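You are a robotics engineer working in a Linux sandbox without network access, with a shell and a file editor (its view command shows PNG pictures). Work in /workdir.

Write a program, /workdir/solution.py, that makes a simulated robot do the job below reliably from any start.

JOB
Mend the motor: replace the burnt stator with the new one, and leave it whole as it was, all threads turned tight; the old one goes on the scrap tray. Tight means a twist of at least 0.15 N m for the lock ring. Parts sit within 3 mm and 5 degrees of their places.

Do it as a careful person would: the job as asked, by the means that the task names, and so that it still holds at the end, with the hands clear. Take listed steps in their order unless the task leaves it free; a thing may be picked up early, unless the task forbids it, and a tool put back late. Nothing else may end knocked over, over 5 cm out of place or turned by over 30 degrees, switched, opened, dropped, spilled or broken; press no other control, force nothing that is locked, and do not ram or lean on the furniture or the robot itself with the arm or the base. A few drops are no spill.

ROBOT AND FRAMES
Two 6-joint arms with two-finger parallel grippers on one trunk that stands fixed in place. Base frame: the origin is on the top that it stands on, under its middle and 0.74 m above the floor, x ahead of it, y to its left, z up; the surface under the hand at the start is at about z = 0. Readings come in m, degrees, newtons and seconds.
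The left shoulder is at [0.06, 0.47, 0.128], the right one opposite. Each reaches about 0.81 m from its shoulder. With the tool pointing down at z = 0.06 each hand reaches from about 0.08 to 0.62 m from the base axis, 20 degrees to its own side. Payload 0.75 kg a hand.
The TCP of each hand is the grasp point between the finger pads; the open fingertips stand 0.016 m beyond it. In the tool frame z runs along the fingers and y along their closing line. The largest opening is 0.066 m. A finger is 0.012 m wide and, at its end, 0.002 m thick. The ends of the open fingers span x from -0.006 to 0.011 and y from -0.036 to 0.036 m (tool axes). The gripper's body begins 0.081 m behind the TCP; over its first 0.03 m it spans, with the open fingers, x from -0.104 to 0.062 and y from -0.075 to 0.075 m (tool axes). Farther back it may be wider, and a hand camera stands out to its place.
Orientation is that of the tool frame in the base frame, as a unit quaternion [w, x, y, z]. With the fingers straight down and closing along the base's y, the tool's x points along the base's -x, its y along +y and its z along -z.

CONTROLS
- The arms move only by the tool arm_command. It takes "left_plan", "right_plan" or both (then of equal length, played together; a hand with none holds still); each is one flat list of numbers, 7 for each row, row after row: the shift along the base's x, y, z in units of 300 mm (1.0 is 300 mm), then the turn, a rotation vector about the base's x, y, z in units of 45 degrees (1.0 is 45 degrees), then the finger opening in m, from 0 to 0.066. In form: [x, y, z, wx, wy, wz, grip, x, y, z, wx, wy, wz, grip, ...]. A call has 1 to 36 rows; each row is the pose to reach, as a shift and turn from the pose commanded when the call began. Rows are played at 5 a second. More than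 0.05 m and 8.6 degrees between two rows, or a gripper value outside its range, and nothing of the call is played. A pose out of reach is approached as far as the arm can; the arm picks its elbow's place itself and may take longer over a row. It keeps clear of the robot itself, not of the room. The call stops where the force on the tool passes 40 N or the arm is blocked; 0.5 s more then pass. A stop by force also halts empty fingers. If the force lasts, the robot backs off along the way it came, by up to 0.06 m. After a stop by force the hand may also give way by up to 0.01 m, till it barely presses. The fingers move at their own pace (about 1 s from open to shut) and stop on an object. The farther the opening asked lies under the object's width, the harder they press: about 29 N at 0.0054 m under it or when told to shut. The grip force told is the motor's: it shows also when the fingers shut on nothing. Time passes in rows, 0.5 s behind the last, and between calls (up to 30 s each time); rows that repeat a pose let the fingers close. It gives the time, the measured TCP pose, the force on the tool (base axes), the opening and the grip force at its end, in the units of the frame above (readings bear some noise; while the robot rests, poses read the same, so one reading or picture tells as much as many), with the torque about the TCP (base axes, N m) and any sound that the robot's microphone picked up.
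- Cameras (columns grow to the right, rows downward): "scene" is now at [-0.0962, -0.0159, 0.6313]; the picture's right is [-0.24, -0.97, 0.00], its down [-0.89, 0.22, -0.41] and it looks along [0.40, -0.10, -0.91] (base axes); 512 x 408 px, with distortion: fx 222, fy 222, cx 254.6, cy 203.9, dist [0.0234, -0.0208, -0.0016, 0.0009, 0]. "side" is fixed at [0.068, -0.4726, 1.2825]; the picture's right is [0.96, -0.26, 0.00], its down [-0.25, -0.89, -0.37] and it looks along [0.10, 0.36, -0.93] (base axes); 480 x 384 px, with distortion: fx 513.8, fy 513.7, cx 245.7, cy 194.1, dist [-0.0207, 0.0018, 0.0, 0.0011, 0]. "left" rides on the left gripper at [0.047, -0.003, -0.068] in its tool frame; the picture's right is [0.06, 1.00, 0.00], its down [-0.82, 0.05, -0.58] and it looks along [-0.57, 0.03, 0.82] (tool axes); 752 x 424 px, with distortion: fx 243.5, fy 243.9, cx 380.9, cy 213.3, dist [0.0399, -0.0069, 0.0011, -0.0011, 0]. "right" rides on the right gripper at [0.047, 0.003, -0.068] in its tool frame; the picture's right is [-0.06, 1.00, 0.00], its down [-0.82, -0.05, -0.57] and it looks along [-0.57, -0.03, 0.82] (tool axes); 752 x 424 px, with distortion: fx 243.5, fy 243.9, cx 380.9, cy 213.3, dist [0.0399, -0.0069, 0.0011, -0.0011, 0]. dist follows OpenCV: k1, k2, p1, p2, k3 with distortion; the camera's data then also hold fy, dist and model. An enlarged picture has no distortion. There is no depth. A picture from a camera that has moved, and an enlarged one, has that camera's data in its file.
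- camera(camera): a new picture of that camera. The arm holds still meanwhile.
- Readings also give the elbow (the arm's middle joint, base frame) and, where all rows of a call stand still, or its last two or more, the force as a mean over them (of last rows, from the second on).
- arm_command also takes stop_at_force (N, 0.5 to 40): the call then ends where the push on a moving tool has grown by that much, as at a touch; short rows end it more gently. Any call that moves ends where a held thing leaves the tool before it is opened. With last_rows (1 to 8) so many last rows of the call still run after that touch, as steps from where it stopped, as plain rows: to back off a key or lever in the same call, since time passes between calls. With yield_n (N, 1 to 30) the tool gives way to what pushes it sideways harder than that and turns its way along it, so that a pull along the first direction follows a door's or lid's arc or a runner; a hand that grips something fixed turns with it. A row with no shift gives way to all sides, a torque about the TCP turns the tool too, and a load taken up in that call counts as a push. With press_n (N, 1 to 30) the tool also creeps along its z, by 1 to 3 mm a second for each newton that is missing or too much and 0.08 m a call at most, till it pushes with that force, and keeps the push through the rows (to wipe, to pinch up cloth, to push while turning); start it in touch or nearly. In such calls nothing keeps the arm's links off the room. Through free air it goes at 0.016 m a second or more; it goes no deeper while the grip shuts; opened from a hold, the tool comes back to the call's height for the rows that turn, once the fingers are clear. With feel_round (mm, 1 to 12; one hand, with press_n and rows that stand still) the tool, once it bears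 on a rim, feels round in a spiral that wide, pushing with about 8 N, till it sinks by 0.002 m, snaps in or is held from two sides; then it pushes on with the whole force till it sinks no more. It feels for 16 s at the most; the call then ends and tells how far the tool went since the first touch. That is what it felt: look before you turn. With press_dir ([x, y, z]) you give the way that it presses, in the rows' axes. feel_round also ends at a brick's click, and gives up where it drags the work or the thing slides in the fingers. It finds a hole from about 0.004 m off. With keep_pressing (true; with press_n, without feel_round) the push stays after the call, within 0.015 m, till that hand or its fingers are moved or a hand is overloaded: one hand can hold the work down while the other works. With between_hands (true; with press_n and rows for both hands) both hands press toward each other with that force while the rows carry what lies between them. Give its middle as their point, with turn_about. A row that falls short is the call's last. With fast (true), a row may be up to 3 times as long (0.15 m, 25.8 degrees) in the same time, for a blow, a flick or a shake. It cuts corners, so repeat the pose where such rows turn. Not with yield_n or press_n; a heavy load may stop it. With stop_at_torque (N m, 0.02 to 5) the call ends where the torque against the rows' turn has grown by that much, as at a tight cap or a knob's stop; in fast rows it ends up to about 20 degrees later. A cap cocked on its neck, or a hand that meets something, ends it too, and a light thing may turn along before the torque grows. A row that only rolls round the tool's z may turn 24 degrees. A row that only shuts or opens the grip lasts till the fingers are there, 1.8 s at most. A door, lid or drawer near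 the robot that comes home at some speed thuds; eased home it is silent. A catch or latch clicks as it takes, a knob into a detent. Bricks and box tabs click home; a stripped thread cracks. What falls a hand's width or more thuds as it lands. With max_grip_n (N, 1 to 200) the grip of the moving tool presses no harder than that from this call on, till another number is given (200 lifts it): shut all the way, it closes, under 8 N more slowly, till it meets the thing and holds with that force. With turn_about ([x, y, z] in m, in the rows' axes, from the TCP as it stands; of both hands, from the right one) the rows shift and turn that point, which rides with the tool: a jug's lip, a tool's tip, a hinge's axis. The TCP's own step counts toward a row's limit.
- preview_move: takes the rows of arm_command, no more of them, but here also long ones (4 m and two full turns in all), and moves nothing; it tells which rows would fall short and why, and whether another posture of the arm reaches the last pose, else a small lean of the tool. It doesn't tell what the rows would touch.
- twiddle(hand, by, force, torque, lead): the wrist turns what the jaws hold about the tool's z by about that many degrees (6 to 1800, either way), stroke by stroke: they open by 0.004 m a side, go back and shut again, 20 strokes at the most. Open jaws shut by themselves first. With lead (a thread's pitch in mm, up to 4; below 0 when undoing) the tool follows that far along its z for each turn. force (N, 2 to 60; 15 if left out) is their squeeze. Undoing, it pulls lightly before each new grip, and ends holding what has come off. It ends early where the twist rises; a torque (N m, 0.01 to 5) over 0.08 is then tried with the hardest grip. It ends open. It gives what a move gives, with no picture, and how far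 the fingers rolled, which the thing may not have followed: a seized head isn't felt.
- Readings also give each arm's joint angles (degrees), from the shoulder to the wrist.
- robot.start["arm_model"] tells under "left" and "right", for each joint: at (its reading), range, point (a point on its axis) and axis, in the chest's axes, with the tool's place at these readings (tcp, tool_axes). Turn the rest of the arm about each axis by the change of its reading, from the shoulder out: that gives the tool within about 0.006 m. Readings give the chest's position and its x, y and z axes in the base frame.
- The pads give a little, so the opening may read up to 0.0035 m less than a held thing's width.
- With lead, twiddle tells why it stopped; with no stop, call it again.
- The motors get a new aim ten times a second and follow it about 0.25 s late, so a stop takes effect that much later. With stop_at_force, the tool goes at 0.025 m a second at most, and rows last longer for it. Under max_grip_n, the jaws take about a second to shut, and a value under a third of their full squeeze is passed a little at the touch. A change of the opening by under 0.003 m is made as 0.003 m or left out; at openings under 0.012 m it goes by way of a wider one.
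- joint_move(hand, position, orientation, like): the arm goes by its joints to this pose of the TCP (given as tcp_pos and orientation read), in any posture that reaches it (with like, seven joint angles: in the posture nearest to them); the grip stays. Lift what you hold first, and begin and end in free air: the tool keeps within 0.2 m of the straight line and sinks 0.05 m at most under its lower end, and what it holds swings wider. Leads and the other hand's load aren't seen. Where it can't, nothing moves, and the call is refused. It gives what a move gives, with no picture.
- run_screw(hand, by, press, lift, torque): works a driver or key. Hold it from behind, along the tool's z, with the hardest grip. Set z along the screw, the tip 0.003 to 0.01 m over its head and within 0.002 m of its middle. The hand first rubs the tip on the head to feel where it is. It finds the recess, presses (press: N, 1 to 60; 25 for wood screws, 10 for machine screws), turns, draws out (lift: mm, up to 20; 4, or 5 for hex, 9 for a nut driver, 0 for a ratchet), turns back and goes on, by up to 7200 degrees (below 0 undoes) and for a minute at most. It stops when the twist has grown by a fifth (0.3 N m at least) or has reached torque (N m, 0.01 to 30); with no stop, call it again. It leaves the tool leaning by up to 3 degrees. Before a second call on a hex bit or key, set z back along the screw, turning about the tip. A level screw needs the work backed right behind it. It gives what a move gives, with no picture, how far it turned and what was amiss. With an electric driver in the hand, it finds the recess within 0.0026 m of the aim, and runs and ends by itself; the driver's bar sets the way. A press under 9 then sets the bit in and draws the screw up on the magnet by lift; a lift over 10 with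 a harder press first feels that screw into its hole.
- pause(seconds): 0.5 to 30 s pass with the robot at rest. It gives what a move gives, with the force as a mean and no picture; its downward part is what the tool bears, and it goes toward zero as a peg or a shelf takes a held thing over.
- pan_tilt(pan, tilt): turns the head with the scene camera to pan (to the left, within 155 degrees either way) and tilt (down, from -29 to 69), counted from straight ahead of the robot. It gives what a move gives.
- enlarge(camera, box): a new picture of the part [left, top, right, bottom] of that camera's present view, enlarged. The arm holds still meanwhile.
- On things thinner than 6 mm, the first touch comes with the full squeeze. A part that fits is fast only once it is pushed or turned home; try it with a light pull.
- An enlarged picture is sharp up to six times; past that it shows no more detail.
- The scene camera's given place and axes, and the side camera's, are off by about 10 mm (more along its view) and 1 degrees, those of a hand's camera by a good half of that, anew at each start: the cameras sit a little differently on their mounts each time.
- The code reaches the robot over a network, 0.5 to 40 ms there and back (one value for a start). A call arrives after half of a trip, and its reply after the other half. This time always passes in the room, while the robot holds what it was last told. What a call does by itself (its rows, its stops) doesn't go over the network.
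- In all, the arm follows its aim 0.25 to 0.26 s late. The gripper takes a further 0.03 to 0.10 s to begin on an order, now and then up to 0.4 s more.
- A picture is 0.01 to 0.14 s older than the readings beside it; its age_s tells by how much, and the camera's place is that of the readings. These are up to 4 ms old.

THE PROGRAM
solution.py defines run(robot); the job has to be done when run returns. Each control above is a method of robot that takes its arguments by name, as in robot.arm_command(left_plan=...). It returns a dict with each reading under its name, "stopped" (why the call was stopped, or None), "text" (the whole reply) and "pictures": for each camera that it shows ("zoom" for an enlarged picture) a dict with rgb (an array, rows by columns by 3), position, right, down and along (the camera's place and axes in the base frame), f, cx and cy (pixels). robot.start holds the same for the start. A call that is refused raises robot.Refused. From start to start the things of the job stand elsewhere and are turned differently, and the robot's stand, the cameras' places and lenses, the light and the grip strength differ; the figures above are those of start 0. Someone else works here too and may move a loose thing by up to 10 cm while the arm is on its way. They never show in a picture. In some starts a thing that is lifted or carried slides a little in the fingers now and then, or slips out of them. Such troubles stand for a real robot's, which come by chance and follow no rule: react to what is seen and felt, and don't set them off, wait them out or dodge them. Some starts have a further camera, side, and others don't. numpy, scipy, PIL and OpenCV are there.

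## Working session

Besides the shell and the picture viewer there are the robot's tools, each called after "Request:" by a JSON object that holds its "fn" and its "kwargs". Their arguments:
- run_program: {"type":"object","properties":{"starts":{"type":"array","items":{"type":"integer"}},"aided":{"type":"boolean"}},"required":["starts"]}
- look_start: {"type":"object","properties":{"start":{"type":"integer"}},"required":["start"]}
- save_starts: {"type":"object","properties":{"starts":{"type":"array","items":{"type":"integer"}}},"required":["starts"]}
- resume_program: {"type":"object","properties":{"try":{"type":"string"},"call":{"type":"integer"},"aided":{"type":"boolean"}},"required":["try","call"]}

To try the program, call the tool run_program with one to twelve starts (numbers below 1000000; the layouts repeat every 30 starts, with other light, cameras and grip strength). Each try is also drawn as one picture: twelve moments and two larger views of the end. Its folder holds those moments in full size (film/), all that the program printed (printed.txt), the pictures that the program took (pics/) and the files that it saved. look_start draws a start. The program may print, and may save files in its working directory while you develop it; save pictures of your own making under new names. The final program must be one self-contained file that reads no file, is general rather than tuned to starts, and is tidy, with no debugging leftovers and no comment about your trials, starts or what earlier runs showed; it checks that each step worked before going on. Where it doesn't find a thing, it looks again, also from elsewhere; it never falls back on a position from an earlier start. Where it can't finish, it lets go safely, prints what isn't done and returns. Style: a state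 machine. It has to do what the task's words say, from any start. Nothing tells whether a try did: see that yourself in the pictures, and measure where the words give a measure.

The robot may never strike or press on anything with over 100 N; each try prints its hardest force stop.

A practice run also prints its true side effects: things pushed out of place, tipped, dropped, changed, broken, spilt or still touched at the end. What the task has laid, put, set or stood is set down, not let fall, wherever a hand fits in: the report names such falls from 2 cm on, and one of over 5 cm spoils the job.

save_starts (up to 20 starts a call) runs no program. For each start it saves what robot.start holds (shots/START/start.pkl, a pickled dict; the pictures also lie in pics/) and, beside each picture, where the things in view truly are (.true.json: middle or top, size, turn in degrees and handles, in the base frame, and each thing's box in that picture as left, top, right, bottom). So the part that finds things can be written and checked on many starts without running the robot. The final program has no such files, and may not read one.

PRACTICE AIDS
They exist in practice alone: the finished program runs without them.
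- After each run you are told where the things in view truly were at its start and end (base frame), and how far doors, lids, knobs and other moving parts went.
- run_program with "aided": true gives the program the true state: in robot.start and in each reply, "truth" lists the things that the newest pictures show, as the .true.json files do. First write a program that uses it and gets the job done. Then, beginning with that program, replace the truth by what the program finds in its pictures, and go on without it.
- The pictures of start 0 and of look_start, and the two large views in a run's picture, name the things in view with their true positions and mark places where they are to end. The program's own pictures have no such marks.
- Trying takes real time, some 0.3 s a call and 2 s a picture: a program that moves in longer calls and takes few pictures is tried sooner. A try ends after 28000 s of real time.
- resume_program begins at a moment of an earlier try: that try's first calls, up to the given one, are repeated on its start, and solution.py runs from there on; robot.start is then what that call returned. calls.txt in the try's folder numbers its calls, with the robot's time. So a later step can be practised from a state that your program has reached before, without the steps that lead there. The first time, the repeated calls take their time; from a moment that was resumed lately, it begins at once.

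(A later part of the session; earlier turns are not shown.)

```bash
cd /workdir; cat src/g_things.py src/h_room.py
```

```text
# ---------------------------------------------------------------- the things, each in its own frame with z up

TUBE_TOP = 0.0873
CORNERS = 0.0723 * np.array([(1, 1), (-1, 1), (-1, -1), (1, -1)])


def cuboid(half, low, high):
    return np.array([(x, y, z) for x in (-half, half) for y in (-half, half) for z in (low, high)])


def square(eye, half, low, high, colour, name):
    """The silhouette of a flat square box."""
    edges = Edges()
    for k in range(4):
        out, across = toward(90 * k), 0.87 * half * toward(90 * k + 90)
        side_shows = eye @ out > half + 0.1 * eye[2] * (low > 0)
        middle = half * out + EZ * (low if side_shows else high)
        edges += line(middle - across, middle + across, EZ if side_shows else -out, colour, 20, name)
    return edges


class Thing:
    """Something to be found in pictures and kept clear of."""

    name = ""
    period = 0              # degrees of turn after which its edges look the same; 0 if it is round
    mark = ("", 0.0, 0.0)   # colour, radius and height of the patch that it is searched by
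    vivid = 0.06            # by how much that patch stands out, at the least
    detail = ()             # points round what is worth enlarging
    solids = ()             # what hides other things from a camera
    wires = ()              # lines of points, each with its radius, that do so too
    bulk = ()               # upright cylinders (x, y, radius, low, high) that the hands keep clear of

    def __init__(self):
        self.pose = None

    @property
    def place(self):
        return self.pose[:3, 3]

    @property
    def yaw(self):
        return 0.0 if self.pose is None else heading(self.pose[:3, 0])

    def stances(self):
        """Poses about its origin to fit it from: as it is believed to stand, at each turn that looks different."""
        stance = np.eye(4) if self.pose is None else frame(self.pose[:3, :3])
        return [turn(EZ, yaw) @ stance for yaw in np.arange(-self.period / 2, self.period / 2 + 1, 9)[:10]]

    def edges(self, eye):
        raise NotImplementedError

    def model(self, eye):
        edges = self.edges(eye)
        return edges[~behind(eye, edges.points, self.solids)]


class Stand(Thing):
    name, period, mark, detail = "thrust stand", 90, ("blue", 0.086, 0.01), cuboid(0.11, 0, 0.06)
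    solids = [(0, 0, 0.0235, 0.052, 0.054), (0, 0, 0.015, 0.055, 0.059), (0, 0, 0.0055, 0.059, 0.085)]
    bulk = [(0, 0, 0.092, 0, 0.016), (0, 0, 0.065, 0, 0.05), (0, 0, 0.025, 0, 0.06), (0, 0, 0.007, 0, TUBE_TOP),
            *[(x, y, 0.02, 0, 0.025) for x, y in CORNERS]]

    def edges(self, eye):
        edges = square(eye, 0.086, 0.0035, 0.0115, "blue", "plate")
        for corner in CORNERS:
            edges += outline(eye, 0.008, 0.013, 0.0242, "yellow", 24, corner, "socket")
        edges += outline(eye, 0.0248, 0.051, 0.055, "-blue", 48, name="flange")
        return edges + circle(0.0029, 0.0863, "dark", 16, name="hole")


class ScrapTray(Thing):
    name, period, mark, detail = "scrap tray", 90, ("red", 0.06, 0.014), cuboid(0.09, 0, 0.03)
    vivid, floor = 0.5, 0.004
    bulk = [(0, 0, 0.055, 0, floor)] + [(*(0.058 * toward(side) + along * toward(side + 90))[:2], 0.007, 0, 0.028)
                                        for side in range(0, 360, 90) for along in np.arange(-0.058, 0.05, 0.0145)]

    def edges(self, eye):
        return square(eye, 0.06, 0.0, 0.028, "red", "rim")


class SparesTray(Thing):
    name, floor = "spares tray", 0.004
    bulk = [(0, 0, 0.055, 0, floor)] + [(*0.063 * toward(way)[:2], 0.013, 0, 0.013) for way in range(0, 360, 20)]


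class Leaflet(Thing):
    """A stiff sheet that leans back from its origin, the middle of its foot."""

    name, half_width, length, up = "leaflet", 0.21, 0.297, np.array([0.454, 0.0, 0.891])
    bulk = [(depth, y, 0.02, 0, min(0.27, 0.02 + 2 * depth))
            for y in np.linspace(-0.21, 0.21, 17) for depth in np.arange(0.005, 0.19, 0.02)]

    @classmethod
    def border(cls, beyond):
        """Points on a line that runs at some distance round the sheet."""
        half, shares = (cls.half_width + beyond) * EY, np.linspace(0, 1, 20)[:, None]
        foot, top = -beyond * (EX if beyond > 0 else cls.up), (cls.length + beyond) * cls.up
        corners = [foot - half, foot + half, top + half, top - half]
        return np.concatenate([a + shares * (b - a) for a, b in zip(corners, np.roll(corners, 1, 0))])


class Part(Thing):
    """A part of the motor. Its origin is the middle of its underside."""

    seat = 0.0              # height of its origin on the stand
    entry = TUBE_TOP        # the height from which down the stand guides it
    lift = 0.045            # how far it has to be raised from its seat to be taken away
    push = 6.0              # the most force that it needs to go home (N)
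    snaps = False           # whether it is heard going home
    grip, width = 0.0, 0.0  # height of the fingertips on it, and its width there
    sides = range(0, 360, 15)       # the hand's yaws from which it is taken
    tilts = (0, 10, 15, 20)
    belly, repose = 0.0, 90         # when it lies on its side: the height at which it is taken, and its axis' lean
    lying_tilts, stoop = (85, 75, 65), 35   # the hand's angles to its axis then, and the hand's lean to stand it up
    proof = 0.6             # the share of its edges that has to agree before it is taken to have tumbled
    repeat = 15             # degrees of turn after which it fits the stand as before
    pattern = None          # radii and height of the orange pattern that tells its turn

    def __init__(self):
        super().__init__()
        self.home_yaw = 0.0

    @property
    def top(self):
        return max(solid[4] for solid in self.bulk)

    @property
    def lies(self):
        return lean(self.pose) > 50

    def grasps(self):
        """The sides and tilts that are fit to work with."""
        return [(side, tilt) for tilt in self.tilts for side in self.sides]

    def makeshifts(self):
        """The sides and tilts that serve only to fetch it from an awkward place, or to stand it up."""
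        if self.lies:
            return [grasp for tilt in self.lying_tilts for grasp in ((270, tilt), (90, -tilt))]
        return [(side, tilt) for tilt in (28, -28, 35, -35) for side in range(0, 360, 30)]

    def tumbles(self):
        """Poses to fit it from after a fall, about the point under its colour patch."""
        _, radius, height = self.mark
        return [turn(EZ, yaw) for yaw in (range(0, self.period, 9) if self.period else [self.yaw])] + [
            shift(0, 0, radius) @ turn(EZ, yaw) @ turn(EX, tip) @ shift(0, 0, -height)
            for tip, step in ((35, 45), (self.repose, 20)) for yaw in range(0, 360, step) if self.belly]


class Guard(Part):
    name, period, mark = "wire guard", 90, ("yellow", 0.012, 0.137)
    seat, entry, lift, push, snaps = 0.012, 0.0242, 0.125, 33.0, True
    grip, width, sides, repeat = 0.128, 0.024, (45, 135, 225, 315), 90
    detail = np.concatenate([cuboid(0.012, 0.125, 0.146), *[cuboid(0.01, -0.02, 0.03) + (x, y, 0) for x, y in CORNERS]])
    solids = [(0, 0, 0.016, 0.12, 0.124), (0, 0, 0.011, 0.126, 0.144)]
    hoops = ((0.1021, 0.0769), (0.1021, 0.0989), (0.07, 0.121), (0.04, 0.121))
    wires = ([([radius * toward(way) + z * EZ for way in range(0, 361, 15)], 0.0013) for radius, z in hoops]
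             + [([radius * toward(way) + z * EZ for radius, z in ((0, 0.121), (0.08, 0.121), (0.102, 0.099))], 0.0013)
                for way in range(0, 360, 45)]
             + [([(x, y, 0), (x, y, 0.077)], 0.0025) for x, y in CORNERS])
    bulk = [(0, 0, 0.104, 0.075, 0.123), (0, 0, 0.016, 0.119, 0.146), *[(x, y, 0.003, 0, 0.1) for x, y in CORNERS]]

    def edges(self, eye):
        edges = outline(eye, 0.012, 0.1248, 0.1453, "yellow", 48, name="knob", bevel=0.001)
        for radius, z in self.hoops:
            edges += wire(circle(radius, z, "wire", 48, name="cage"), 0.0013)
        for k in range(8):
            out, across = toward(45 * k), toward(45 * k + 90)
            edges += wire(line(0.02 * out + 0.121 * EZ, 0.08 * out + 0.121 * EZ, across, "wire", 10, "cage"), 0.0013)
            if k % 2:
                edges += wire(line(0.1022 * out + 0.006 * EZ, 0.1022 * out + 0.07 * EZ, across, "wire", 20, "leg"),
                              0.0025)
        return edges


class Rotor(Part):
    name, mark, detail = "rotor", ("teal", 0.0188, 0.018), cuboid(0.025, -0.005, 0.055)
    seat, push, snaps = 0.06, 33.0, True
    grip, width, sides, tilts, repeat = 0.0445, 0.018, (90, 270), (0, -8, 8), 180
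    belly, repose, lying_tilts, stoop = 0.051, 111, (73,), 55
    pattern = (np.linspace(0.025, 0.08, 12), 0.039)
    solids = [(0, 0, 0.0175, 0.001, 0.028), (0, 0, 0.008, 0.03, 0.052),
              ((-0.087, -0.009, 0.036), (0.087, 0.009, 0.042))]
    bulk = [(0, 0, 0.019, 0, 0.044), (0, 0, 0.01, 0, 0.054),
            *[(x, 0, 0.011, 0.034, 0.044) for x in np.arange(-0.08, 0.081, 0.016)]]

    def edges(self, eye):
        shoulder = 0.0302 if np.hypot(*eye[:2]) > 1.5 * eye[2] else 0.0292
        return (outline(eye, 0.0188, 0.0, shoulder, "teal", 64, name="bell", bevel=0.001)
                + outline(eye, 0.009, 0.043, 0.0534, "any", 32, name="nut", bevel=0.001))


class Ring(Part):
    name, mark, detail = "lock ring", ("yellow", 0.012, 0.006), cuboid(0.02, -0.005, 0.015)
    seat, lift, push = 0.0772, 0.03, 4.0
    grip, width, tilts, belly = 0.002, 0.024, (0,), 0.0044
    thread_start, pitch = 0.0801, 0.001
    solids = [(0, 0, 0.0108, 0.0005, 0.008)]
    bulk = [(0, 0, 0.012, 0, 0.009)]

    def edges(self, eye):
        return (outline(eye, 0.0119, 0.0, 0.0088, "yellow", 56, name="rim")
                + circle(0.0061, 0.0088, "any", 24, name="bore"))


class NewStator(Part):
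    name, mark, detail = "new stator", ("coil", 0.0153, 0.01), cuboid(0.024, -0.005, 0.02)
    seat = 0.0622
    grip, width, repeat, belly = 0.005, 0.0305, 30, 0.0075
    pattern = (np.linspace(0.0095, 0.013, 5), 0.0135)
    solids = [(0, 0, 0.0135, 0.002, 0.0125)]
    bulk = [(0, 0, 0.016, 0, 0.015)]

    def edges(self, eye):
        face = 0.015 * (eye[2] > 0.0075)
        return (outline(eye, 0.0153, 0.0017, 0.0133, "green", 72, name="teeth")
                + circle(0.00835, face, "green", 36, name="hub") + circle(0.0063, face, "any", 24, name="bore"))


class OldStator(NewStator):
    name, mark, pattern, proof = "burnt stator", ("dark", 0.0153, 0.008), None, 0.8

    def edges(self, eye):
        return outline(eye, 0.0153, 0.0017, 0.0133, "dark", 72, name="teeth")


# ---------------------------------------------------------------- finding things in pictures

def hidden_by(things, camera, stencil):
    """A test of which points (camera frame) lie behind these things, or in the stencil."""
    for thing in things:
        for points, radius in thing.wires:
            stencil.stroke(apply(inv(camera) @ thing.pose, points), radius)

    def hidden(points):
        flat = points.reshape(-1, 3)
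        out = stencil(flat)
        for thing in things:
            T = inv(thing.pose) @ camera
            out |= behind(T[:3, 3], apply(T, flat), thing.solids)
        return out.reshape(points.shape[:-1])

    return hidden


def sweep(view, camera, thing, centre, span, covered=None):
    """Places on the level of centre, within span of it, where a picture shows the thing's colour patch; best first."""
    colour, radius, height = thing.mark
    image = np.maximum(view.map(colour), np.median(view.map(colour)))
    step = np.clip(radius / 3, 0.004, 0.012)
    grid = np.stack(np.meshgrid(*[np.arange(-s, s + 1e-6, step) for s in span], [height], indexing="ij"), -1)[:, :, 0]
    means = []
    for spots in (circle(0.45 * radius, 0, "", 7) + circle(0.8 * radius, 0, "", 13), circle(1.65 * radius, 0, "", 16)):
        points = apply(inv(camera), (centre + grid)[:, :, None] + spots.points)
        pixels = view.project(points)
        valid = view.inside(pixels) & (points[..., 2] > 0.02) & (True if covered is None else ~covered(points))
        means.append(((view.sample(image, pixels) * valid).sum(2) / np.maximum(valid.sum(2), 1), valid.mean(2)))
    score = (means[0][0] - means[1][0]) * np.minimum(1, 2 * np.minimum(means[0][1], means[1][1])) ** 2
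    peaks = (score == ndimage.maximum_filter(score, int(2 * radius / step) + 1)) & (score > thing.vivid)
    return (centre + grid[peaks] - height * EZ)[np.argsort(-score[peaks])]


def align(views, camera, thing, place, stances, slack, covered=None):
    """The best fit of a thing that is near a place in about one of some stances."""
    distance = np.linalg.norm(place - camera[:3, 3])
    reach = 1000 * np.clip(0.3 * thing.mark[1], 0.005, 0.009) / distance
    tries = []
    for stance in stances:
        guess = inv(camera) @ shift(*place) @ stance
        for scale in (0.94, 1.0, 1.06):
            scaled = shift(*((scale - 1) * apply(guess, thing.mark[2] * EZ))) @ guess
            pose, score = best_shift(views[-1], thing.model, scaled, 0.7 * thing.mark[1] / distance, covered)
            rough = refine(views[-1:], thing.model, pose, slack, [reach, reach / 2], covered, guess)
            tries.append((rough.share() + score, rough.pose, guess))
    return max((refine(views, thing.model, pose, slack, [reach, reach / 2, reach / 4, 4], covered, guess)
                for _, pose, guess in sorted(tries, key=lambda t: -t[0])[:3]), key=Fit.share)


def pattern_turn(view, part, T, covered=None):
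    """By how many degrees a part's orange pattern is turned from its x axis; None if it can't be made out."""
    (radii, height), period = part.pattern, part.repeat
    points = apply(T, [circle(radius, height, "", 360).points for radius in radii])
    pixels = view.project(points)
    valid = view.inside(pixels) & (True if covered is None else ~covered(points))
    orange = np.clip(view.sample(view.map("orange"), pixels), 0, 0.5) * valid
    folded = orange.reshape(-1, period).sum(0) / np.maximum(valid.reshape(-1, period).sum(0), len(radii) / 2)
    if folded.max() - folded.min() < 0.04:
        return None
    weight = np.maximum(folded - (0.65 * folded.max() + 0.35 * folded.min()), 0)
    return np.angle((weight * np.exp(2j * np.pi * (np.arange(period) + 0.5) / period)).sum()) * period / (2 * np.pi)


def survey_maps(view, camera, known):
    """Which pixels show marks or edges, not plain surface, and which show the known solids."""
    colours = cv2.GaussianBlur(view.rgb, (0, 0), 1.0)
    contrast = cv2.morphologyEx(colours, cv2.MORPH_GRADIENT, np.ones((3, 3), np.uint8)).max(2)
    busy = (contrast / (colours.mean(2) + 25) > 0.075).astype(np.float32)
    masked = np.zeros_like(busy)
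    for x, y, radius, low, high in known:
        rims = np.concatenate([circle(radius + 0.02, z, "", 16, (x, y)).points for z in (low, high + 0.005)])
        cv2.fillConvexPoly(masked, cv2.convexHull(view.project(apply(inv(camera), rims)).astype(np.int32)), 1)
    return busy * (1 - masked), masked


def table_outline(view, camera, known):
    """Where the plain table ends, along rays that fan out from under the camera."""
    ways = np.array([toward(way) for way in range(-80, 81)])
    points = camera[:3, 3] * (1, 1, 0) + ways[:, None] * np.arange(0.25, 0.95, 0.004)[:, None]
    met = view.sample(survey_maps(view, camera, known)[0], view.project(apply(inv(camera), points))) > 0.5
    met[:, -1] = True
    return points[np.arange(len(ways)), ndimage.median_filter(met.argmax(1), 5)]


def find_leaflet(view, camera, known):
    """The pose at which the leaflet's sheet best covers a printed area with plain surroundings, and how well."""
    busy, masked = survey_maps(view, camera, known)
    printed = cv2.morphologyEx(busy, cv2.MORPH_CLOSE, cv2.getStructuringElement(cv2.MORPH_ELLIPSE, (21, 21)))
    printed = cv2.GaussianBlur(cv2.morphologyEx(printed, cv2.MORPH_OPEN, np.ones((7, 7), np.uint8)), (0, 0), 2)
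    places = np.stack(np.meshgrid(np.arange(0.25, 0.65, 0.01), np.arange(-0.3, 0.3, 0.01), [0]), -1).reshape(-1, 1, 3)
    best = (0.0, None)
    for yaw in range(-24, 25, 3):
        means = []
        for beyond in (-0.02, 0.02):
            pixels = view.project(apply(inv(camera), places + apply(turn(EZ, yaw), Leaflet.border(beyond))))
            shows = (1 - view.sample(masked, pixels)) * view.inside(pixels)
            means.append((view.sample(printed, pixels) * shows).sum(1) / (shows.sum(1) + 3))
        score = means[0] - means[1]
        if score.max() > best[0]:
            best = (score.max(), shift(*places[score.argmax(), 0]) @ turn(EZ, yaw))
    return best


# ---------------------------------------------------------------- room to move; solids are rows (x, y, radius, low, high)

MARGIN = 0.03
SLANT, ACROSS = 25, 60      # degrees between hand and part from which a grasp is a makeshift, and one of a lying part
TRUNK = np.array([(0.0, 0.0, 0.055, 0.0, 0.02), (0.0, 0.0, 0.04, 0.0, 0.7)])
TABLE = np.array([(0.0, 0.0, 2.0, -0.1, 0.0)])


def placed(bulk, T):
    solids = np.array(bulk, float)
    foot = apply(T, solids[:, [0, 1, 3]])
    return np.c_[foot[:, :2], solids[:, 2], foot[:, 2], foot[:, 2] + solids[:, 4] - solids[:, 3]]


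def hand_bulk(opening):
    """The fingers, the body, the camera and the wrist, in the tool's frame."""
    fingers = [(x, side * (opening / 2 + 0.001 + min(0.45 * back, 0.025)), TIP[2] - back)
               for back in (0, 0.012, 0.025, 0.04, 0.06, 0.08) for side in (-1, 1)
               for x in (0.006 + 0.19 * back, -0.001 - 0.36 * back)]
    body = [(x, y, -0.081) for x in np.linspace(-0.104, 0.062, 7) for y in np.linspace(-0.075, 0.075, 7)]
    camera = [(x, y, -0.055) for x in (0.03, 0.07) for y in (-0.022, 0.022)]
    wrist = [(x, y, z) for x in (-0.04, 0.04) for y in (-0.04, 0.04) for z in (-0.14, -0.2)]
    return np.array([(x, y, 0.002, z, z + 0.05) for x, y, z in fingers + body + camera + wrist])


def gaps(movers, solids):
    """For each mover and solid: the gap sideways, and how far the mover is above and below the solid."""
    a, b = movers[:, None], solids[None]
    return (np.hypot(a[..., 0] - b[..., 0], a[..., 1] - b[..., 1]) - a[..., 2] - b[..., 2],
            a[..., 3] - b[..., 4], b[..., 3] - a[..., 4])


def clearance(movers, solids):
    return float(np.max(gaps(movers, solids), 0).min(initial=1.0))


def rise(movers, solids):
    """By how much movers have to be raised to pass over the solids."""
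    beside, above, _ = gaps(movers, solids)
    return float(np.where(beside < MARGIN, MARGIN - above, 0).max(initial=0.0))


def nearby(solids, place, distance):
    return solids[np.hypot(*(solids[:, :2] - place[:2]).T) - solids[:, 2] < distance]


def best(choices):
    """Of tuples that begin with a cost, the cheapest."""
    return min(choices, key=lambda choice: choice[0])


def upright(T):
    return shift(*T[:3, 3]) @ turn(EZ, heading(T[:3, 0]))


def levelled(T):
    """The pose of a lying part, rolled about its axis till its x axis is level."""
    across = unit(np.cross(EZ, T[:3, 2]))
    return frame(np.column_stack([across, np.cross(T[:3, 2], across), T[:3, 2]]), T[:3, 3])


def grasp(part, pose, side, tilt):
    """The tool's pose for taking a part that stands or lies at a pose."""
    if abs(tilt) > ACROSS:
        return pose @ hand_pose(part.belly * EZ, side, tilt) @ shift(0, 0, 0.005)
    return pose @ hand_pose((part.grip + 0.003 * (abs(tilt) > SLANT)) * EZ, side, tilt)


def hold_of(part, side, tilt):
    """The pose, in the tool's frame, of a part that is taken so; of a lying one, once it is stood up."""
    return inv(grasp(part, np.eye(4), side, np.clip(tilt, -part.stoop, part.stoop)))


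class Room:
    """Where things are believed to be, and the choices of grasps, places and ways that follow from it."""

    def __init__(self, shoulders):
        self.stand, self.scrap, self.spares, self.leaflet = Stand(), ScrapTray(), SparesTray(), Leaflet()
        self.guard, self.rotor, self.ring, self.old, self.new = Guard(), Rotor(), Ring(), OldStator(), NewStator()
        self.parts = [self.guard, self.rotor, self.ring, self.old, self.new]
        self.bases = np.array([(x, y, 0.1, 0, 0.17) for x, y, _ in shoulders])
        self.table = np.zeros((0, 3))       # the outline of the free table
        self.shunned = []                   # places where putting something by has failed

    def things(self, *without):
        return [thing for thing in [self.stand, self.scrap, self.spares, self.leaflet, *self.parts]
                if thing.pose is not None and thing not in without]

    def walls(self):
        """What is too high to pass over: the robot's trunk, and the wall right behind the leaflet."""
        back = 0.6 if self.leaflet.pose is None else self.leaflet.place[0] + 0.2
        return np.vstack([TRUNK, (back + 10, 0, 10, 0, 2)])

    def groups(self, *without, robot=True):
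        return [placed(thing.bulk, thing.pose) for thing in self.things(*without)] + [self.walls(), self.bases] * robot

    def obstacles(self, *without, robot=True):
        return np.concatenate([np.zeros((0, 5))] + self.groups(*without, robot=robot))

    def seat(self, part, turns=0):
        return self.stand.pose @ shift(0, 0, part.seat) @ turn(EZ, part.home_yaw + turns * part.repeat)

    def on_stand(self, part):
        if part.pose is None:
            return False
        off = part.place - self.stand.place
        return np.hypot(*off[:2]) < 0.006 and part.seat - 0.008 < off[2] < part.entry - 0.002

    def move_stand(self, pose):
        """Notes a new pose of the stand, and of all that is on it."""
        for part in list(filter(self.on_stand, self.parts)):
            part.pose = pose @ inv(self.stand.pose) @ part.pose
        self.stand.pose = pose

    def strain(self, arm, part, tool, groups):
        """How awkward it is to work on a part with the tool at a pose: little reach, little room, much roll."""
        hand = placed(hand_bulk(part.width + 0.014), tool)
        reach = min(arm.reach(tool), arm.reach(raised(tool, part.lift)))
        room = [clearance(hand, nearby(solids, tool[:3, 3], 0.2)) for solids in groups]
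        return (np.exp(-np.maximum([reach] + room, -0.1) / 0.01).sum() + 0.03 * (arm.roll(tool) / 90) ** 2
                + np.interp(lean(tool @ DOWN), (0, 38, 180), (0, 0.038, 20)))

    def best_seat(self, arm, part, hold):
        """The strain of the best turn at which to mount a part that is held so, and the part's pose then."""
        groups = self.groups(self.stand, *self.parts)
        seats = [self.seat(part, turns) for turns in range(360 // part.repeat)]
        return best((self.strain(arm, part, seat @ inv(hold), groups) + 0.02 * (turns > 0), seat)
                    for turns, seat in enumerate(seats))

    def best_drop(self, arm, part, hold):
        """The strain of the best turn at which to lay a part that is held so on the scrap tray, and its pose then."""
        groups = self.groups(part)
        poses = [shift(*self.scrap.place + self.scrap.floor * EZ) @ turn(EZ, yaw) for yaw in range(0, 360, 15)]
        return best((self.strain(arm, part, pose @ inv(hold), groups), pose) for pose in poses)

    def best_grasp(self, arm, part, then=None):
        """The strain, side and tilt of the best way to take a part where it is; then: what is to be done with it."""
        groups = self.groups(part)
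        if self.on_stand(part):
            groups = self.groups(self.stand, *filter(self.on_stand, self.parts))
        later = {way: then(arm, part, hold_of(part, *way))[0] if then else 0.0 for way in part.grasps()}
        if not self.on_stand(part):
            later = dict.fromkeys(part.makeshifts(), 1 + min(later.values())) | ({} if part.lies else later)
        return best((self.strain(arm, part, grasp(part, part.pose, *way), groups) + cost, *way)
                    for way, cost in later.items())

    def best_arm(self, arms, part, then=None):
        """The arm that takes a part with more ease and then does something with it, or else puts it by."""
        def strain(arm):
            cost, side, tilt = self.best_grasp(arm, part, then)
            return cost if then else cost + self.parking(arm, part, hold_of(part, side, tilt))[0]

        return min(arms, key=strain)

    def reserved(self, *without):
        """The room that a hand will need over the trays and over the parts that are put by."""
        spots = [(self.scrap.place, 0.01)] + [(part.place, part.grip) for part in self.parts
                                              if part not in without and not self.on_stand(part)]
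        return np.array([solid for (x, y, _), height in spots
                         for solid in ((x, y, 0.045, 0, 0.3), (x, y, 0.105, height + 0.09, 0.3))])

    def parking(self, arm, part, hold):
        """The strain of putting by a part that is held so at the roomiest place on the table, and its pose then."""
        solids, kept, hand = self.obstacles(part), self.reserved(part), hand_bulk(part.width + 0.014)
        footprint = max(np.hypot(x, y) + radius for x, y, radius, low, _ in part.bulk if low == 0)
        side, choices = yaw_of(inv(hold)), []
        for way in -np.sign(arm.chain.shoulder[1]) * np.arange(-24, 76, 3):
            for radius in np.arange(0.24, 0.52, 0.02):
                place = arm.chain.shoulder * (1, 1, 0) + radius * toward(way)
                near = nearby(solids, place, 0.2)
                edge = cv2.pointPolygonTest(self.table[:, :2].astype(np.float32), place[:2].tolist(), True) - footprint
                if min(edge, clearance(placed(part.bulk[:1], shift(*place)), near)) < 0:
                    continue
                rolls = []
                for roll in (0, -30, 30, -60, 60, -90, 90):
                    pose = shift(*place) @ turn(EZ, way + roll - side)
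                    tool = pose @ inv(hold)
                    room = min(edge, clearance(placed(part.bulk, pose), np.concatenate([near, kept])),
                               clearance(placed(hand, tool), near),
                               arm.reach(tool) + 0.015, arm.reach(raised(tool, 0.05)) + 0.015)
                    if room > 0.002:
                        rolls.append((2 * np.exp(-room / 0.015) + 0.0005 * abs(roll)
                                      + sum(np.linalg.norm(place - other) < 0.07 for other in self.shunned)
                                      + 0.2 * np.linalg.norm(place - self.stand.place), pose))
                choices += sorted(rolls, key=lambda choice: choice[0])[:1]
        distinct, start = [], raised(part.pose, 0.02) @ inv(hold)
        for cost, pose in sorted(choices, key=lambda choice: choice[0]):
            if len(distinct) < 8 and all(np.linalg.norm((pose - other)[:3, 3]) > 0.05 for _, other in distinct):
                distinct.append((cost + self.way(arm, start, raised(pose, MARGIN) @ inv(hold), part, hold)[0], pose))
        return best(distinct + [(np.inf, None)])

    def way(self, arm, start, goal, part, hold):
        """The strain and the poses of a way for the hand, and a part that it may hold, over and round everything."""
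        foot, hand = arm.chain.shoulder * (1, 1, 0), hand_bulk(part.width if part else OPEN)
        solids = np.concatenate([self.obstacles(part, robot=False), self.bases, TABLE])
        shares = np.linspace(0, 1, len(arm.line(start, goal, 0.02)) + 1)
        (first, way0), (last, way1) = ((np.hypot(*(T[:3, 3] - foot)[:2]), heading(T[:3, 3] - foot)) for T in (start, goal))
        routes = [((0, 1), (first, last), (way0, way1))]
        if len(shares) > 8:
            routes += [((0, 0.25, 0.75, 1), (first, radius, radius, last),
                        (way0, way0 + cut * (way1 - way0), way1 - cut * (way1 - way0), way1))
                       for radius in np.arange(0.25, 0.47, 0.03) for cut in (0, 0.25)]
        plans, straight = [], arm.between(start, goal, shares)
        for knots, radii, ways in routes:
            poses = [frame(T[:3, :3], foot + radius * toward(way) + T[2, 3] * EZ)
                     for T, radius, way in zip(straight, np.interp(shares, knots, radii), np.interp(shares, knots, ways))]
            heights, crowding = [], 0.0
            for T in poses:
                movers = np.concatenate([placed(hand, T)] + ([placed(part.bulk, T @ hold)] if part else []))
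                heights.append(T[2, 3] + rise(movers, nearby(solids, T[:3, 3], 0.22)))
                crowding = max(crowding, 0.02 - clearance(movers, self.walls()))
            heights = ndimage.maximum_filter1d(heights, 3)
            heights = np.minimum(np.maximum.accumulate(heights), np.maximum.accumulate(heights[::-1])[::-1])
            poses = [raised(T, height - T[2, 3]) for T, height in zip(poses, heights)]
            short = max(0.0, 0.005 - min(arm.reach(T) for T in poses))
            plans.append((heights.max() + heights.mean() + 0.2 * np.abs(np.diff(radii)).sum() + 30 * (short + crowding), poses))
        return best(plans)
```

```bash
cd /workdir; cat src/i_sight.py; cat harness.py x_slip.py
```

```text
# ---------------------------------------------------------------- keeping the room up to date from pictures

GOOD = 0.55     # the share of a model's edges that has to agree with a picture
SURE = 0.8      # the share that leaves no doubt


class Lost(Trouble):
    def __init__(self, thing, how="isn't seen where it was expected"):
        super().__init__(f"the {thing.name} {how}")
        self.thing = thing


class Sight:
    def __init__(self, room):
        self.room = room

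    def hidden(self, eye, thing):
        return hidden_by([other for other in self.room.things(thing) if other.solids], eye.camera(), eye.cover())

    def note(self, eye, views, thing, fit):
        """Takes a fit as a thing's pose."""
        room, pose = self.room, eye.camera() @ fit.pose
        if lean(pose) < 5 or thing not in room.parts:
            pose = upright(pose)
        elif lean(pose) > 50:
            pose = levelled(pose)
        pose[2, 3] *= thing in room.parts
        if thing is room.stand:
            room.move_stand(pose)
        thing.pose = pose
        if thing in room.parts:
            if room.on_stand(thing):
                thing.pose[:3, 3] = (*room.stand.place[:2], max(thing.place[2], thing.seat))
            self.note_turn(eye, views, thing)

    def note_turn(self, eye, views, part):
        """Takes a part's turn from its pattern, as the sharpest picture that holds all of it shows it."""
        if part.pattern and not part.lies:
            T, hidden = inv(eye.camera()) @ part.pose, self.hidden(eye, part)
            rim = apply(T, circle(part.pattern[0][-1], part.pattern[1], "").points)
            view = views[-1] if views[-1].inside(views[-1].project(rim)).mean() > 0.8 else views[0]
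            part.pose = part.pose @ turn(EZ, pattern_turn(view, part, T, hidden) or 0)

    def search(self, eye, view, thing, centre, span, tries=4):
        """Looks for a thing within span of a place, first where nothing else is known. Gives its fit, or None."""
        camera, hidden = eye.camera(), self.hidden(eye, thing)
        places = sweep(view, camera, thing, centre, span, hidden)[:25]
        taken = behind(camera[:3, 3], places + thing.mark[2] * EZ, self.room.obstacles(thing, robot=False))
        slack = [0.02, 0.02, 0.01 if isinstance(eye, Arm) or thing.period else 0.003, 1.5, 1.5, 10]
        found = []
        for place in places[np.argsort(taken, kind="stable")][:tries]:
            views = eye.closer(view, apply(inv(camera), place + thing.detail))
            fit = align(views, camera, thing, place, thing.stances(), slack, hidden)
            if fit.share() < GOOD + 0.15 and thing in self.room.parts and isinstance(eye, Arm):
                fallen = align(views, camera, thing, place, thing.tumbles(), [0.02, 0.02, 0.02, 15, 15, 15], hidden)
                fit = fallen if fallen.share() > max(fit.share() + 0.1, thing.proof) else fit
            if fit.share() > GOOD:
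                found.append((-fit.share(), views, fit))
            if fit.share() > SURE:
                break
        if not found:
            return None
        _, views, fit = best(found)
        self.note(eye, views, thing, fit)
        return fit

    def locate(self, arm, part, views=None):
        """Measures the pose of a part that is about where it is believed to be. Tells whether it is there."""
        camera, hidden = arm.camera(), self.hidden(arm, part)
        guess, slack = inv(camera) @ part.pose, [0.01, 0.01, 0.005, 1, 1, 5]
        views = views or arm.closer(arm.look(), apply(guess, part.detail))
        fit = refine(views, part.model, guess, slack, [20, 12, 8, 5, 4], hidden)
        if fit.share() < GOOD + 0.15:
            fit = max(fit, align(views, camera, part, part.place, part.stances(), slack, hidden), key=Fit.share)
        if fit.share() > GOOD:
            self.note(arm, views, part, fit)
        return fit.share() > GOOD

    def tube_covered(self, arm, view):
        """Whether something dark hides the middle of the stand's bright tube, as the burnt stator does."""
        T = inv(arm.camera()) @ self.room.stand.pose
        front = 0.0055 * unit(inv(T)[:3, 3] * (1, 1, 0))
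        pixels = view.project(apply(T, front + np.array([0.069, 0.07, 0.071, 0.081, 0.082, 0.083])[:, None] * EZ))
        middle, top = -view.sample(view.map("dark"), pixels).reshape(2, 3).mean(1)
        return middle < 0.79 * top

    def fingers(self, arm):
        """Fits the fingers in the hand's camera, which tells how that sits on the hand."""
        views = arm.closer(arm.look(), apply(arm.tool_in_camera, finger_edges(arm.opening).points))
        return find_fingers(views, arm.tool_in_camera, arm.opening)

    def stand(self, arm, detail=None):
        """Measures the hand's pose against the stand, and the held part's in the hand. Gives the pictures."""
        stand, view = self.room.stand, arm.look()
        if arm.held:
            self.hold(arm, [view])
        hidden, guess, slack = self.hidden(arm, stand), inv(arm.camera()) @ stand.pose, [0.005] * 3 + [1.0] * 3
        fit = refine([view], stand.model, guess, slack, [30, 20, 12, 8, 5], hidden)
        if fit.share() < GOOD + 0.15:
            tries = [best_shift(view, stand.model, shift(*(scale * guess[:3, 3])) @ turn(unit(guess[:3, 3]), roll)
                                @ frame(guess[:3, :3]), 0.2, hidden) for roll in (-5, 0, 5) for scale in (0.92, 1, 1.08)]
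            other = max((refine([view], stand.model, pose, [0.03] * 3 + [5] * 3, [40, 25, 15, 8, 5], hidden, guess)
                         for pose, _ in sorted(tries, key=lambda t: -t[1])[:3]), key=Fit.share)
            fit = other if other.share() > fit.share() + 0.1 else fit
        if fit.share() < GOOD:
            raise Lost(stand)
        views = [view] if detail is None else arm.closer(view, apply(fit.pose @ inv(stand.pose), detail))
        fit = refine(views, stand.model, fit.pose, slack, [8, 5, 4], hidden)
        if arm.held:
            self.hold(arm, views)
        if arm.anchored and np.linalg.norm((fit.pose - guess)[:3, 3]) > 0.015:
            self.note(arm, views, stand, fit)
        arm.anchor(stand.pose @ inv(fit.pose) @ arm.tool_in_camera)
        return views

    def hold(self, arm, views=None):
        """Measures how the held part sits in the fingers, where it may have slid or turned."""
        part, guess, cover = arm.held, arm.tool_in_camera @ arm.hold, arm.cover()
        views = views or arm.closer(arm.look(), apply(guess, part.detail))
        fit = refine(views, part.model, guess, [0.002] * 3 + [2] * 3, [20, 12, 8, 5, 4], cover)
        if fit.share() < GOOD + 0.15:
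            for swing in (0, -5, 5, -10, 10, -20, 20):
                swung = arm.tool_in_camera @ shift(*TIP) @ turn(EY, swing) @ shift(*-TIP) @ arm.hold
                start = best_shift(views[0], part.model, swung, 0.08, cover)[0]
                other = refine(views, part.model, start, [0.005] * 3 + [3, 3, 8], [30, 20, 12, 8, 5, 4], cover, swung)
                fit = other if other.share() > fit.share() + 0.03 else fit
        if fit.share() > GOOD - 0.1:
            arm.hold = inv(arm.tool_in_camera) @ fit.pose
            arm.carry()


# ================= development harness
import pickle, io, time, glob, os, traceback
np.set_printoptions(precision=4, suppress=True, linewidth=200)
_print=print
def print(*a,**k):
    with open('log.txt','a') as f: _print(*a,**k,file=f)
    if a and str(a[0]).startswith(('Trying','Not done','!')) and not str(a[0]).endswith(': drop.'): _print(*[str(x)[:150] for x in a],**k)
H=dict(robot=None,calls=0,truth={},fits=[])
class Counting:
    def __init__(s,robot): s.r=robot; s.start=robot.start; s.Refused=robot.Refused
    def __getattr__(s,name):
        def f(**kw):
            H['calls']+=1; r=getattr(s.r,name)(**kw)
            if isinstance(r.get('truth'),list):
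                for t in r['truth']:
                    if 'centre' in t: H['truth'][t['name']]=t
            if 'time' in r: H['t']=r['time']
            for l in r.get('text','').split('\n'):
                if l.startswith(('heard','stopped')) or 'out of reach' in l: print(f"      [{H['calls']}] {l[:200]} {r.get('heard')!r}")
            return r
        return f
class Pk(pickle.Pickler):
    def persistent_id(s,o):
        if o is H['robot']: return 'robot'
        if isinstance(o,type) and globals().get(o.__name__) is o: return o.__name__
class Unpk(pickle.Unpickler):
    def persistent_load(s,p): return H['robot'] if p=='robot' else globals()[p]
def keep(job,tag):
    tr=job.trouble; job.trouble=None
    Pk(open(f"job_{H['calls']}_{tag}.pkl",'wb')).dump((job,tr and (str(tr),getattr(tr,'thing',None)))); job.trouble=tr
def mm(v): return (np.asarray(v)*1000).round(1)
def brief(a):
    T=a.pose(); s=f"{a.name[0]} tip={mm(a.tip())} roll={a.roll(T):.0f} lean={np.degrees(rotvec(turn(EZ,-yaw_of(T))@T@inv(DOWN)))[:2].round(1)} F={a.force} w={a.opening}"
    if a.held: s+=f' part={mm(a.held.place)} lean {lean(a.held.pose):.1f} yaw {a.held.yaw:.1f}'
    return s
def spy(cls,name,after,before=None):
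    orig=getattr(cls,name)
    def f(*a,**k):
        pre=before(*a,**k) if before else None
        H['fits']=[] if cls is Sight and (name!='hold' or len(a)<3) else H['fits']
        r=orig(*a,**k); s=after(pre,r,*a,**k)
        if s: print(f"  [{H['calls']}] {name}: {s}")
        return r
    setattr(cls,name,f)
_refine=refine
def refine(views,model,*a,**k):
    f=_refine(views,model,*a,**k); H['fits'].append(f); H['views']=views; return f
def shares(): return f"{max([f.share() for f in H['fits'][-3:]],default=0):.2f}/{len(H['fits'])}"
REC=[]
def rec(tag,eye,thing,pre):
    if H.get('record') and 'views' in H:
        REC.append(dict(tag=tag,call=H['calls'],hand=eye.name,thing=type(thing).__name__,pre=pre,pose=thing.pose,cam=eye.camera(),tic=getattr(eye,'tool_in_camera',None),opening=getattr(eye,'opening',0),
            room={type(t).__name__:t.pose for t in H['job'].room.things()}))
        pickle.dump(REC,open('rec.pkl','wb'))
def th(t): return f'{t.name} '+('-' if t.pose is None else f'{mm(t.place)} yaw {t.yaw:.1f}')
def cp(t): return None if t.pose is None else t.pose.copy()
def mv(p,t): return '' if p is None else f'moved {mm(t.place-p[:3,3])}'
spy(Sight,'search',lambda p,r,s,eye,v,t,*a,**k:(rec('search',eye,t,p),f'{eye.name} {bool(r)} {shares()} {th(t)} {mv(p,t)}')[1],lambda s,eye,v,t,*a,**k:cp(t))
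spy(Sight,'locate',lambda p,r,s,a,t,*x:(rec('locate',a,t,p),f'{r} {shares()} {th(t)} {mv(p,t)}')[1],lambda s,a,t,*x:cp(t))
spy(Sight,'fingers',lambda p,r,s,a:f'{a.name} {r.share():.2f} {mm(difference(r.pose,p)[:3])}',lambda s,a:a.tool_in_camera)
spy(Sight,'stand',lambda p,r,s,a,*x:(rec('stand',a,s.room.stand,p),f"{[f for f in H['fits'] if 'plate' in f.names or 'socket' in f.names][-1].share():.2f}/{len(H['fits'])} corr {mm(difference(a.pose(),p)[:3])} {np.degrees(difference(a.pose(),p)[3:]).round(1)} {th(s.room.stand)}")[1],lambda s,a,*x:a.pose())
spy(Sight,'hold',lambda p,r,s,a,*x:None if x and len(x[0])<2 and H['fits'][-1].share()>.7 else (rec('hold',a,a.held,p),f"{H['fits'][-1].share():.2f} {mm(difference(a.hold,p)[:3])} {np.degrees(difference(a.hold,p)[3:]).round(1)} {brief(a)}")[1],lambda s,a,*x:a.hold)
spy(Worker,'fly',lambda p,r,s,a,g:f'miss {mm(a.miss(g)[:3])} '+brief(a))
spy(Worker,'grip',lambda p,r,s,a,part,side,tilt:f'tilt {tilt} hold {mm(apply(a.hold,part.grip*EZ)-TIP)} '+brief(a))
spy(Worker,'release',lambda p,r,s,a,h:p,lambda s,a,h:brief(a))
def trace(a): H['trace'].append(f"{a.held.place[2]*1000:.1f}:{a.force[2]:.0f}" if a.held else '')
_play=Arm.play
def play(a,*x,**k):
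    r=_play(a,*x,**k)
    if H.get('mode')=='feel' and a.held: H['trace'].append(f"{a.held.place[2]*1000:.1f}:{a.force[2]:.0f}")
    if H.get('mode')=='settle': H['trace'].append(f"\n       miss {mm(a.miss(*H['target'])[:3])} lag {np.degrees(a.aim-a.joints).round(2)} moved {np.degrees(a.joints-a.before).round(2)} slack {np.degrees(a.slack).round(2)} F={a.force}")
    if H.get('mode')=='enter' and a.held: e=mm(a.held.place-H['job'].room.stand.place-a.held.entry*EZ); H['trace'].append(f"({e[0]},{e[1]},{e[2]}){a.force[2]:.0f}")
    return r
Arm.play=play
def begin(m):
    def f(*a,**k): H['mode']=m; H['trace']=[]
    return f
def end(p,r,*a,**k): H['mode']=None; return f'{r} '+' '.join(H['trace'])
def bs(a,target,point=TIP,**k): H['mode']='settle'; H['target']=(target,point); H['trace']=[f'miss {mm(a.miss(target,point)[:3])}']
def es(p,r,a,*x,**k):
    H['mode']=None; m=a.miss(*H['target'])
    return None if r or np.linalg.norm(m[:3])<(H.get('settle') or .003) else ' '.join(H['trace'])
spy(Arm,'settle',es,bs)
spy(Arm,'feel',end,begin('feel')); spy(Worker,'enter',end,begin('enter'))
_twist=Worker.twist
def twist(s,a,start,angles,l):
    r=_twist(s,a,start,angles,l); print(f"{angles[-1]:.0f}:{a.torque[2]:.2f}/{r*1000:.1f}",end=' '); return r
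Worker.twist=twist
def run(robot):
    R=H['robot']=Counting(robot); H['record']=True
    if RESUME:
        job,tr=Unpk(open(glob.glob(f'/workdir/runs/{RESUME[0]}/job_{RESUME[1]}_*.pkl')[0],'rb')).load(); H['calls']=RESUME[1]
        for a in job.arms: a.snapped=False; a.chain.length=.606
        if tr: job.trouble=Lost(tr[1]) if tr[1] else Trouble(tr[0])
    else: job=Job(R)
    H['job']=job; t0=time.time()
    if 'custom' in globals(): return custom(job)
    while job.state is not State.END and job.state.name!=STOP and job.attempts<MAXTRY:
        print(f"== {job.state.name} call {H['calls']} t={H.get('t')} real {time.time()-t0:.0f}s cpu {time.process_time():.0f}s"); job.advance(); keep(job,job.state.name)
    print(f"!== {job.state.name} call {H['calls']} t={H.get('t')} real {time.time()-t0:.0f}s cpu {time.process_time():.0f}s")
    for t in job.room.things(): print('  believed',th(t))
import random
SL=dict(left=None,seen=set(),rng=None)
_follow=Arm.follow
def follow(a,poses,onward=False,**k):
    job=H['job']; key=job.state.name
    if SL['rng'] is None: SL['rng']=random.Random(str(H['robot'].start['left_tcp_pos'])+SEED)
    if a.held and key not in SL['seen'] and key in PSLIP and not (job.room.on_stand(a.held)):
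        SL['seen'].add(key); SL['left']=SL['rng'].randint(0,22) if SL['rng'].random()<PSLIP[key] else None; SL['key']=key
    if a.held and SL['left'] is not None and SL['key']==key:
        n=SL['left']
        if n>=len(poses)-1: SL['left']=max(0,n-len(poses))
        else:
            SL['left']=None; call=a.call
            def hack(control,**kw):
                p=kw[a.name+'_plan']
                for i in range(n,len(p)//7): p[7*i+6]=a.held.width+0.012
                return call(control,**kw)
            a.call=hack
            try: a.play(a.solve(poses[:n+4]),onward)
            finally: del a.call
            a.set_grip(0.0); H['robot'].camera(camera='scene'); t=[v for k_,v in H['truth'].items() if a.held.name.split()[-1] in k_ and (a.held.name[0]==k_[0] or 'stator' not in k_)]
            print('!drop',a.held.name,'from',mm(a.held.place-job.room.stand.place).round().tolist(),'->',[(x['centre'],x.get('tilt')) for x in t])
            raise Trouble('drop')
    return _follow(a,poses,onward,**k)
Arm.follow=follow
SEED='a'; PSLIP=dict(GUARD_OFF=.4,ROTOR_OFF=.5,RING_OFF=.4,SCRAP_STATOR=.4,FIT_STATOR=.4,RING_ON=.4,ROTOR_ON=.5,GUARD_ON=.4)
```

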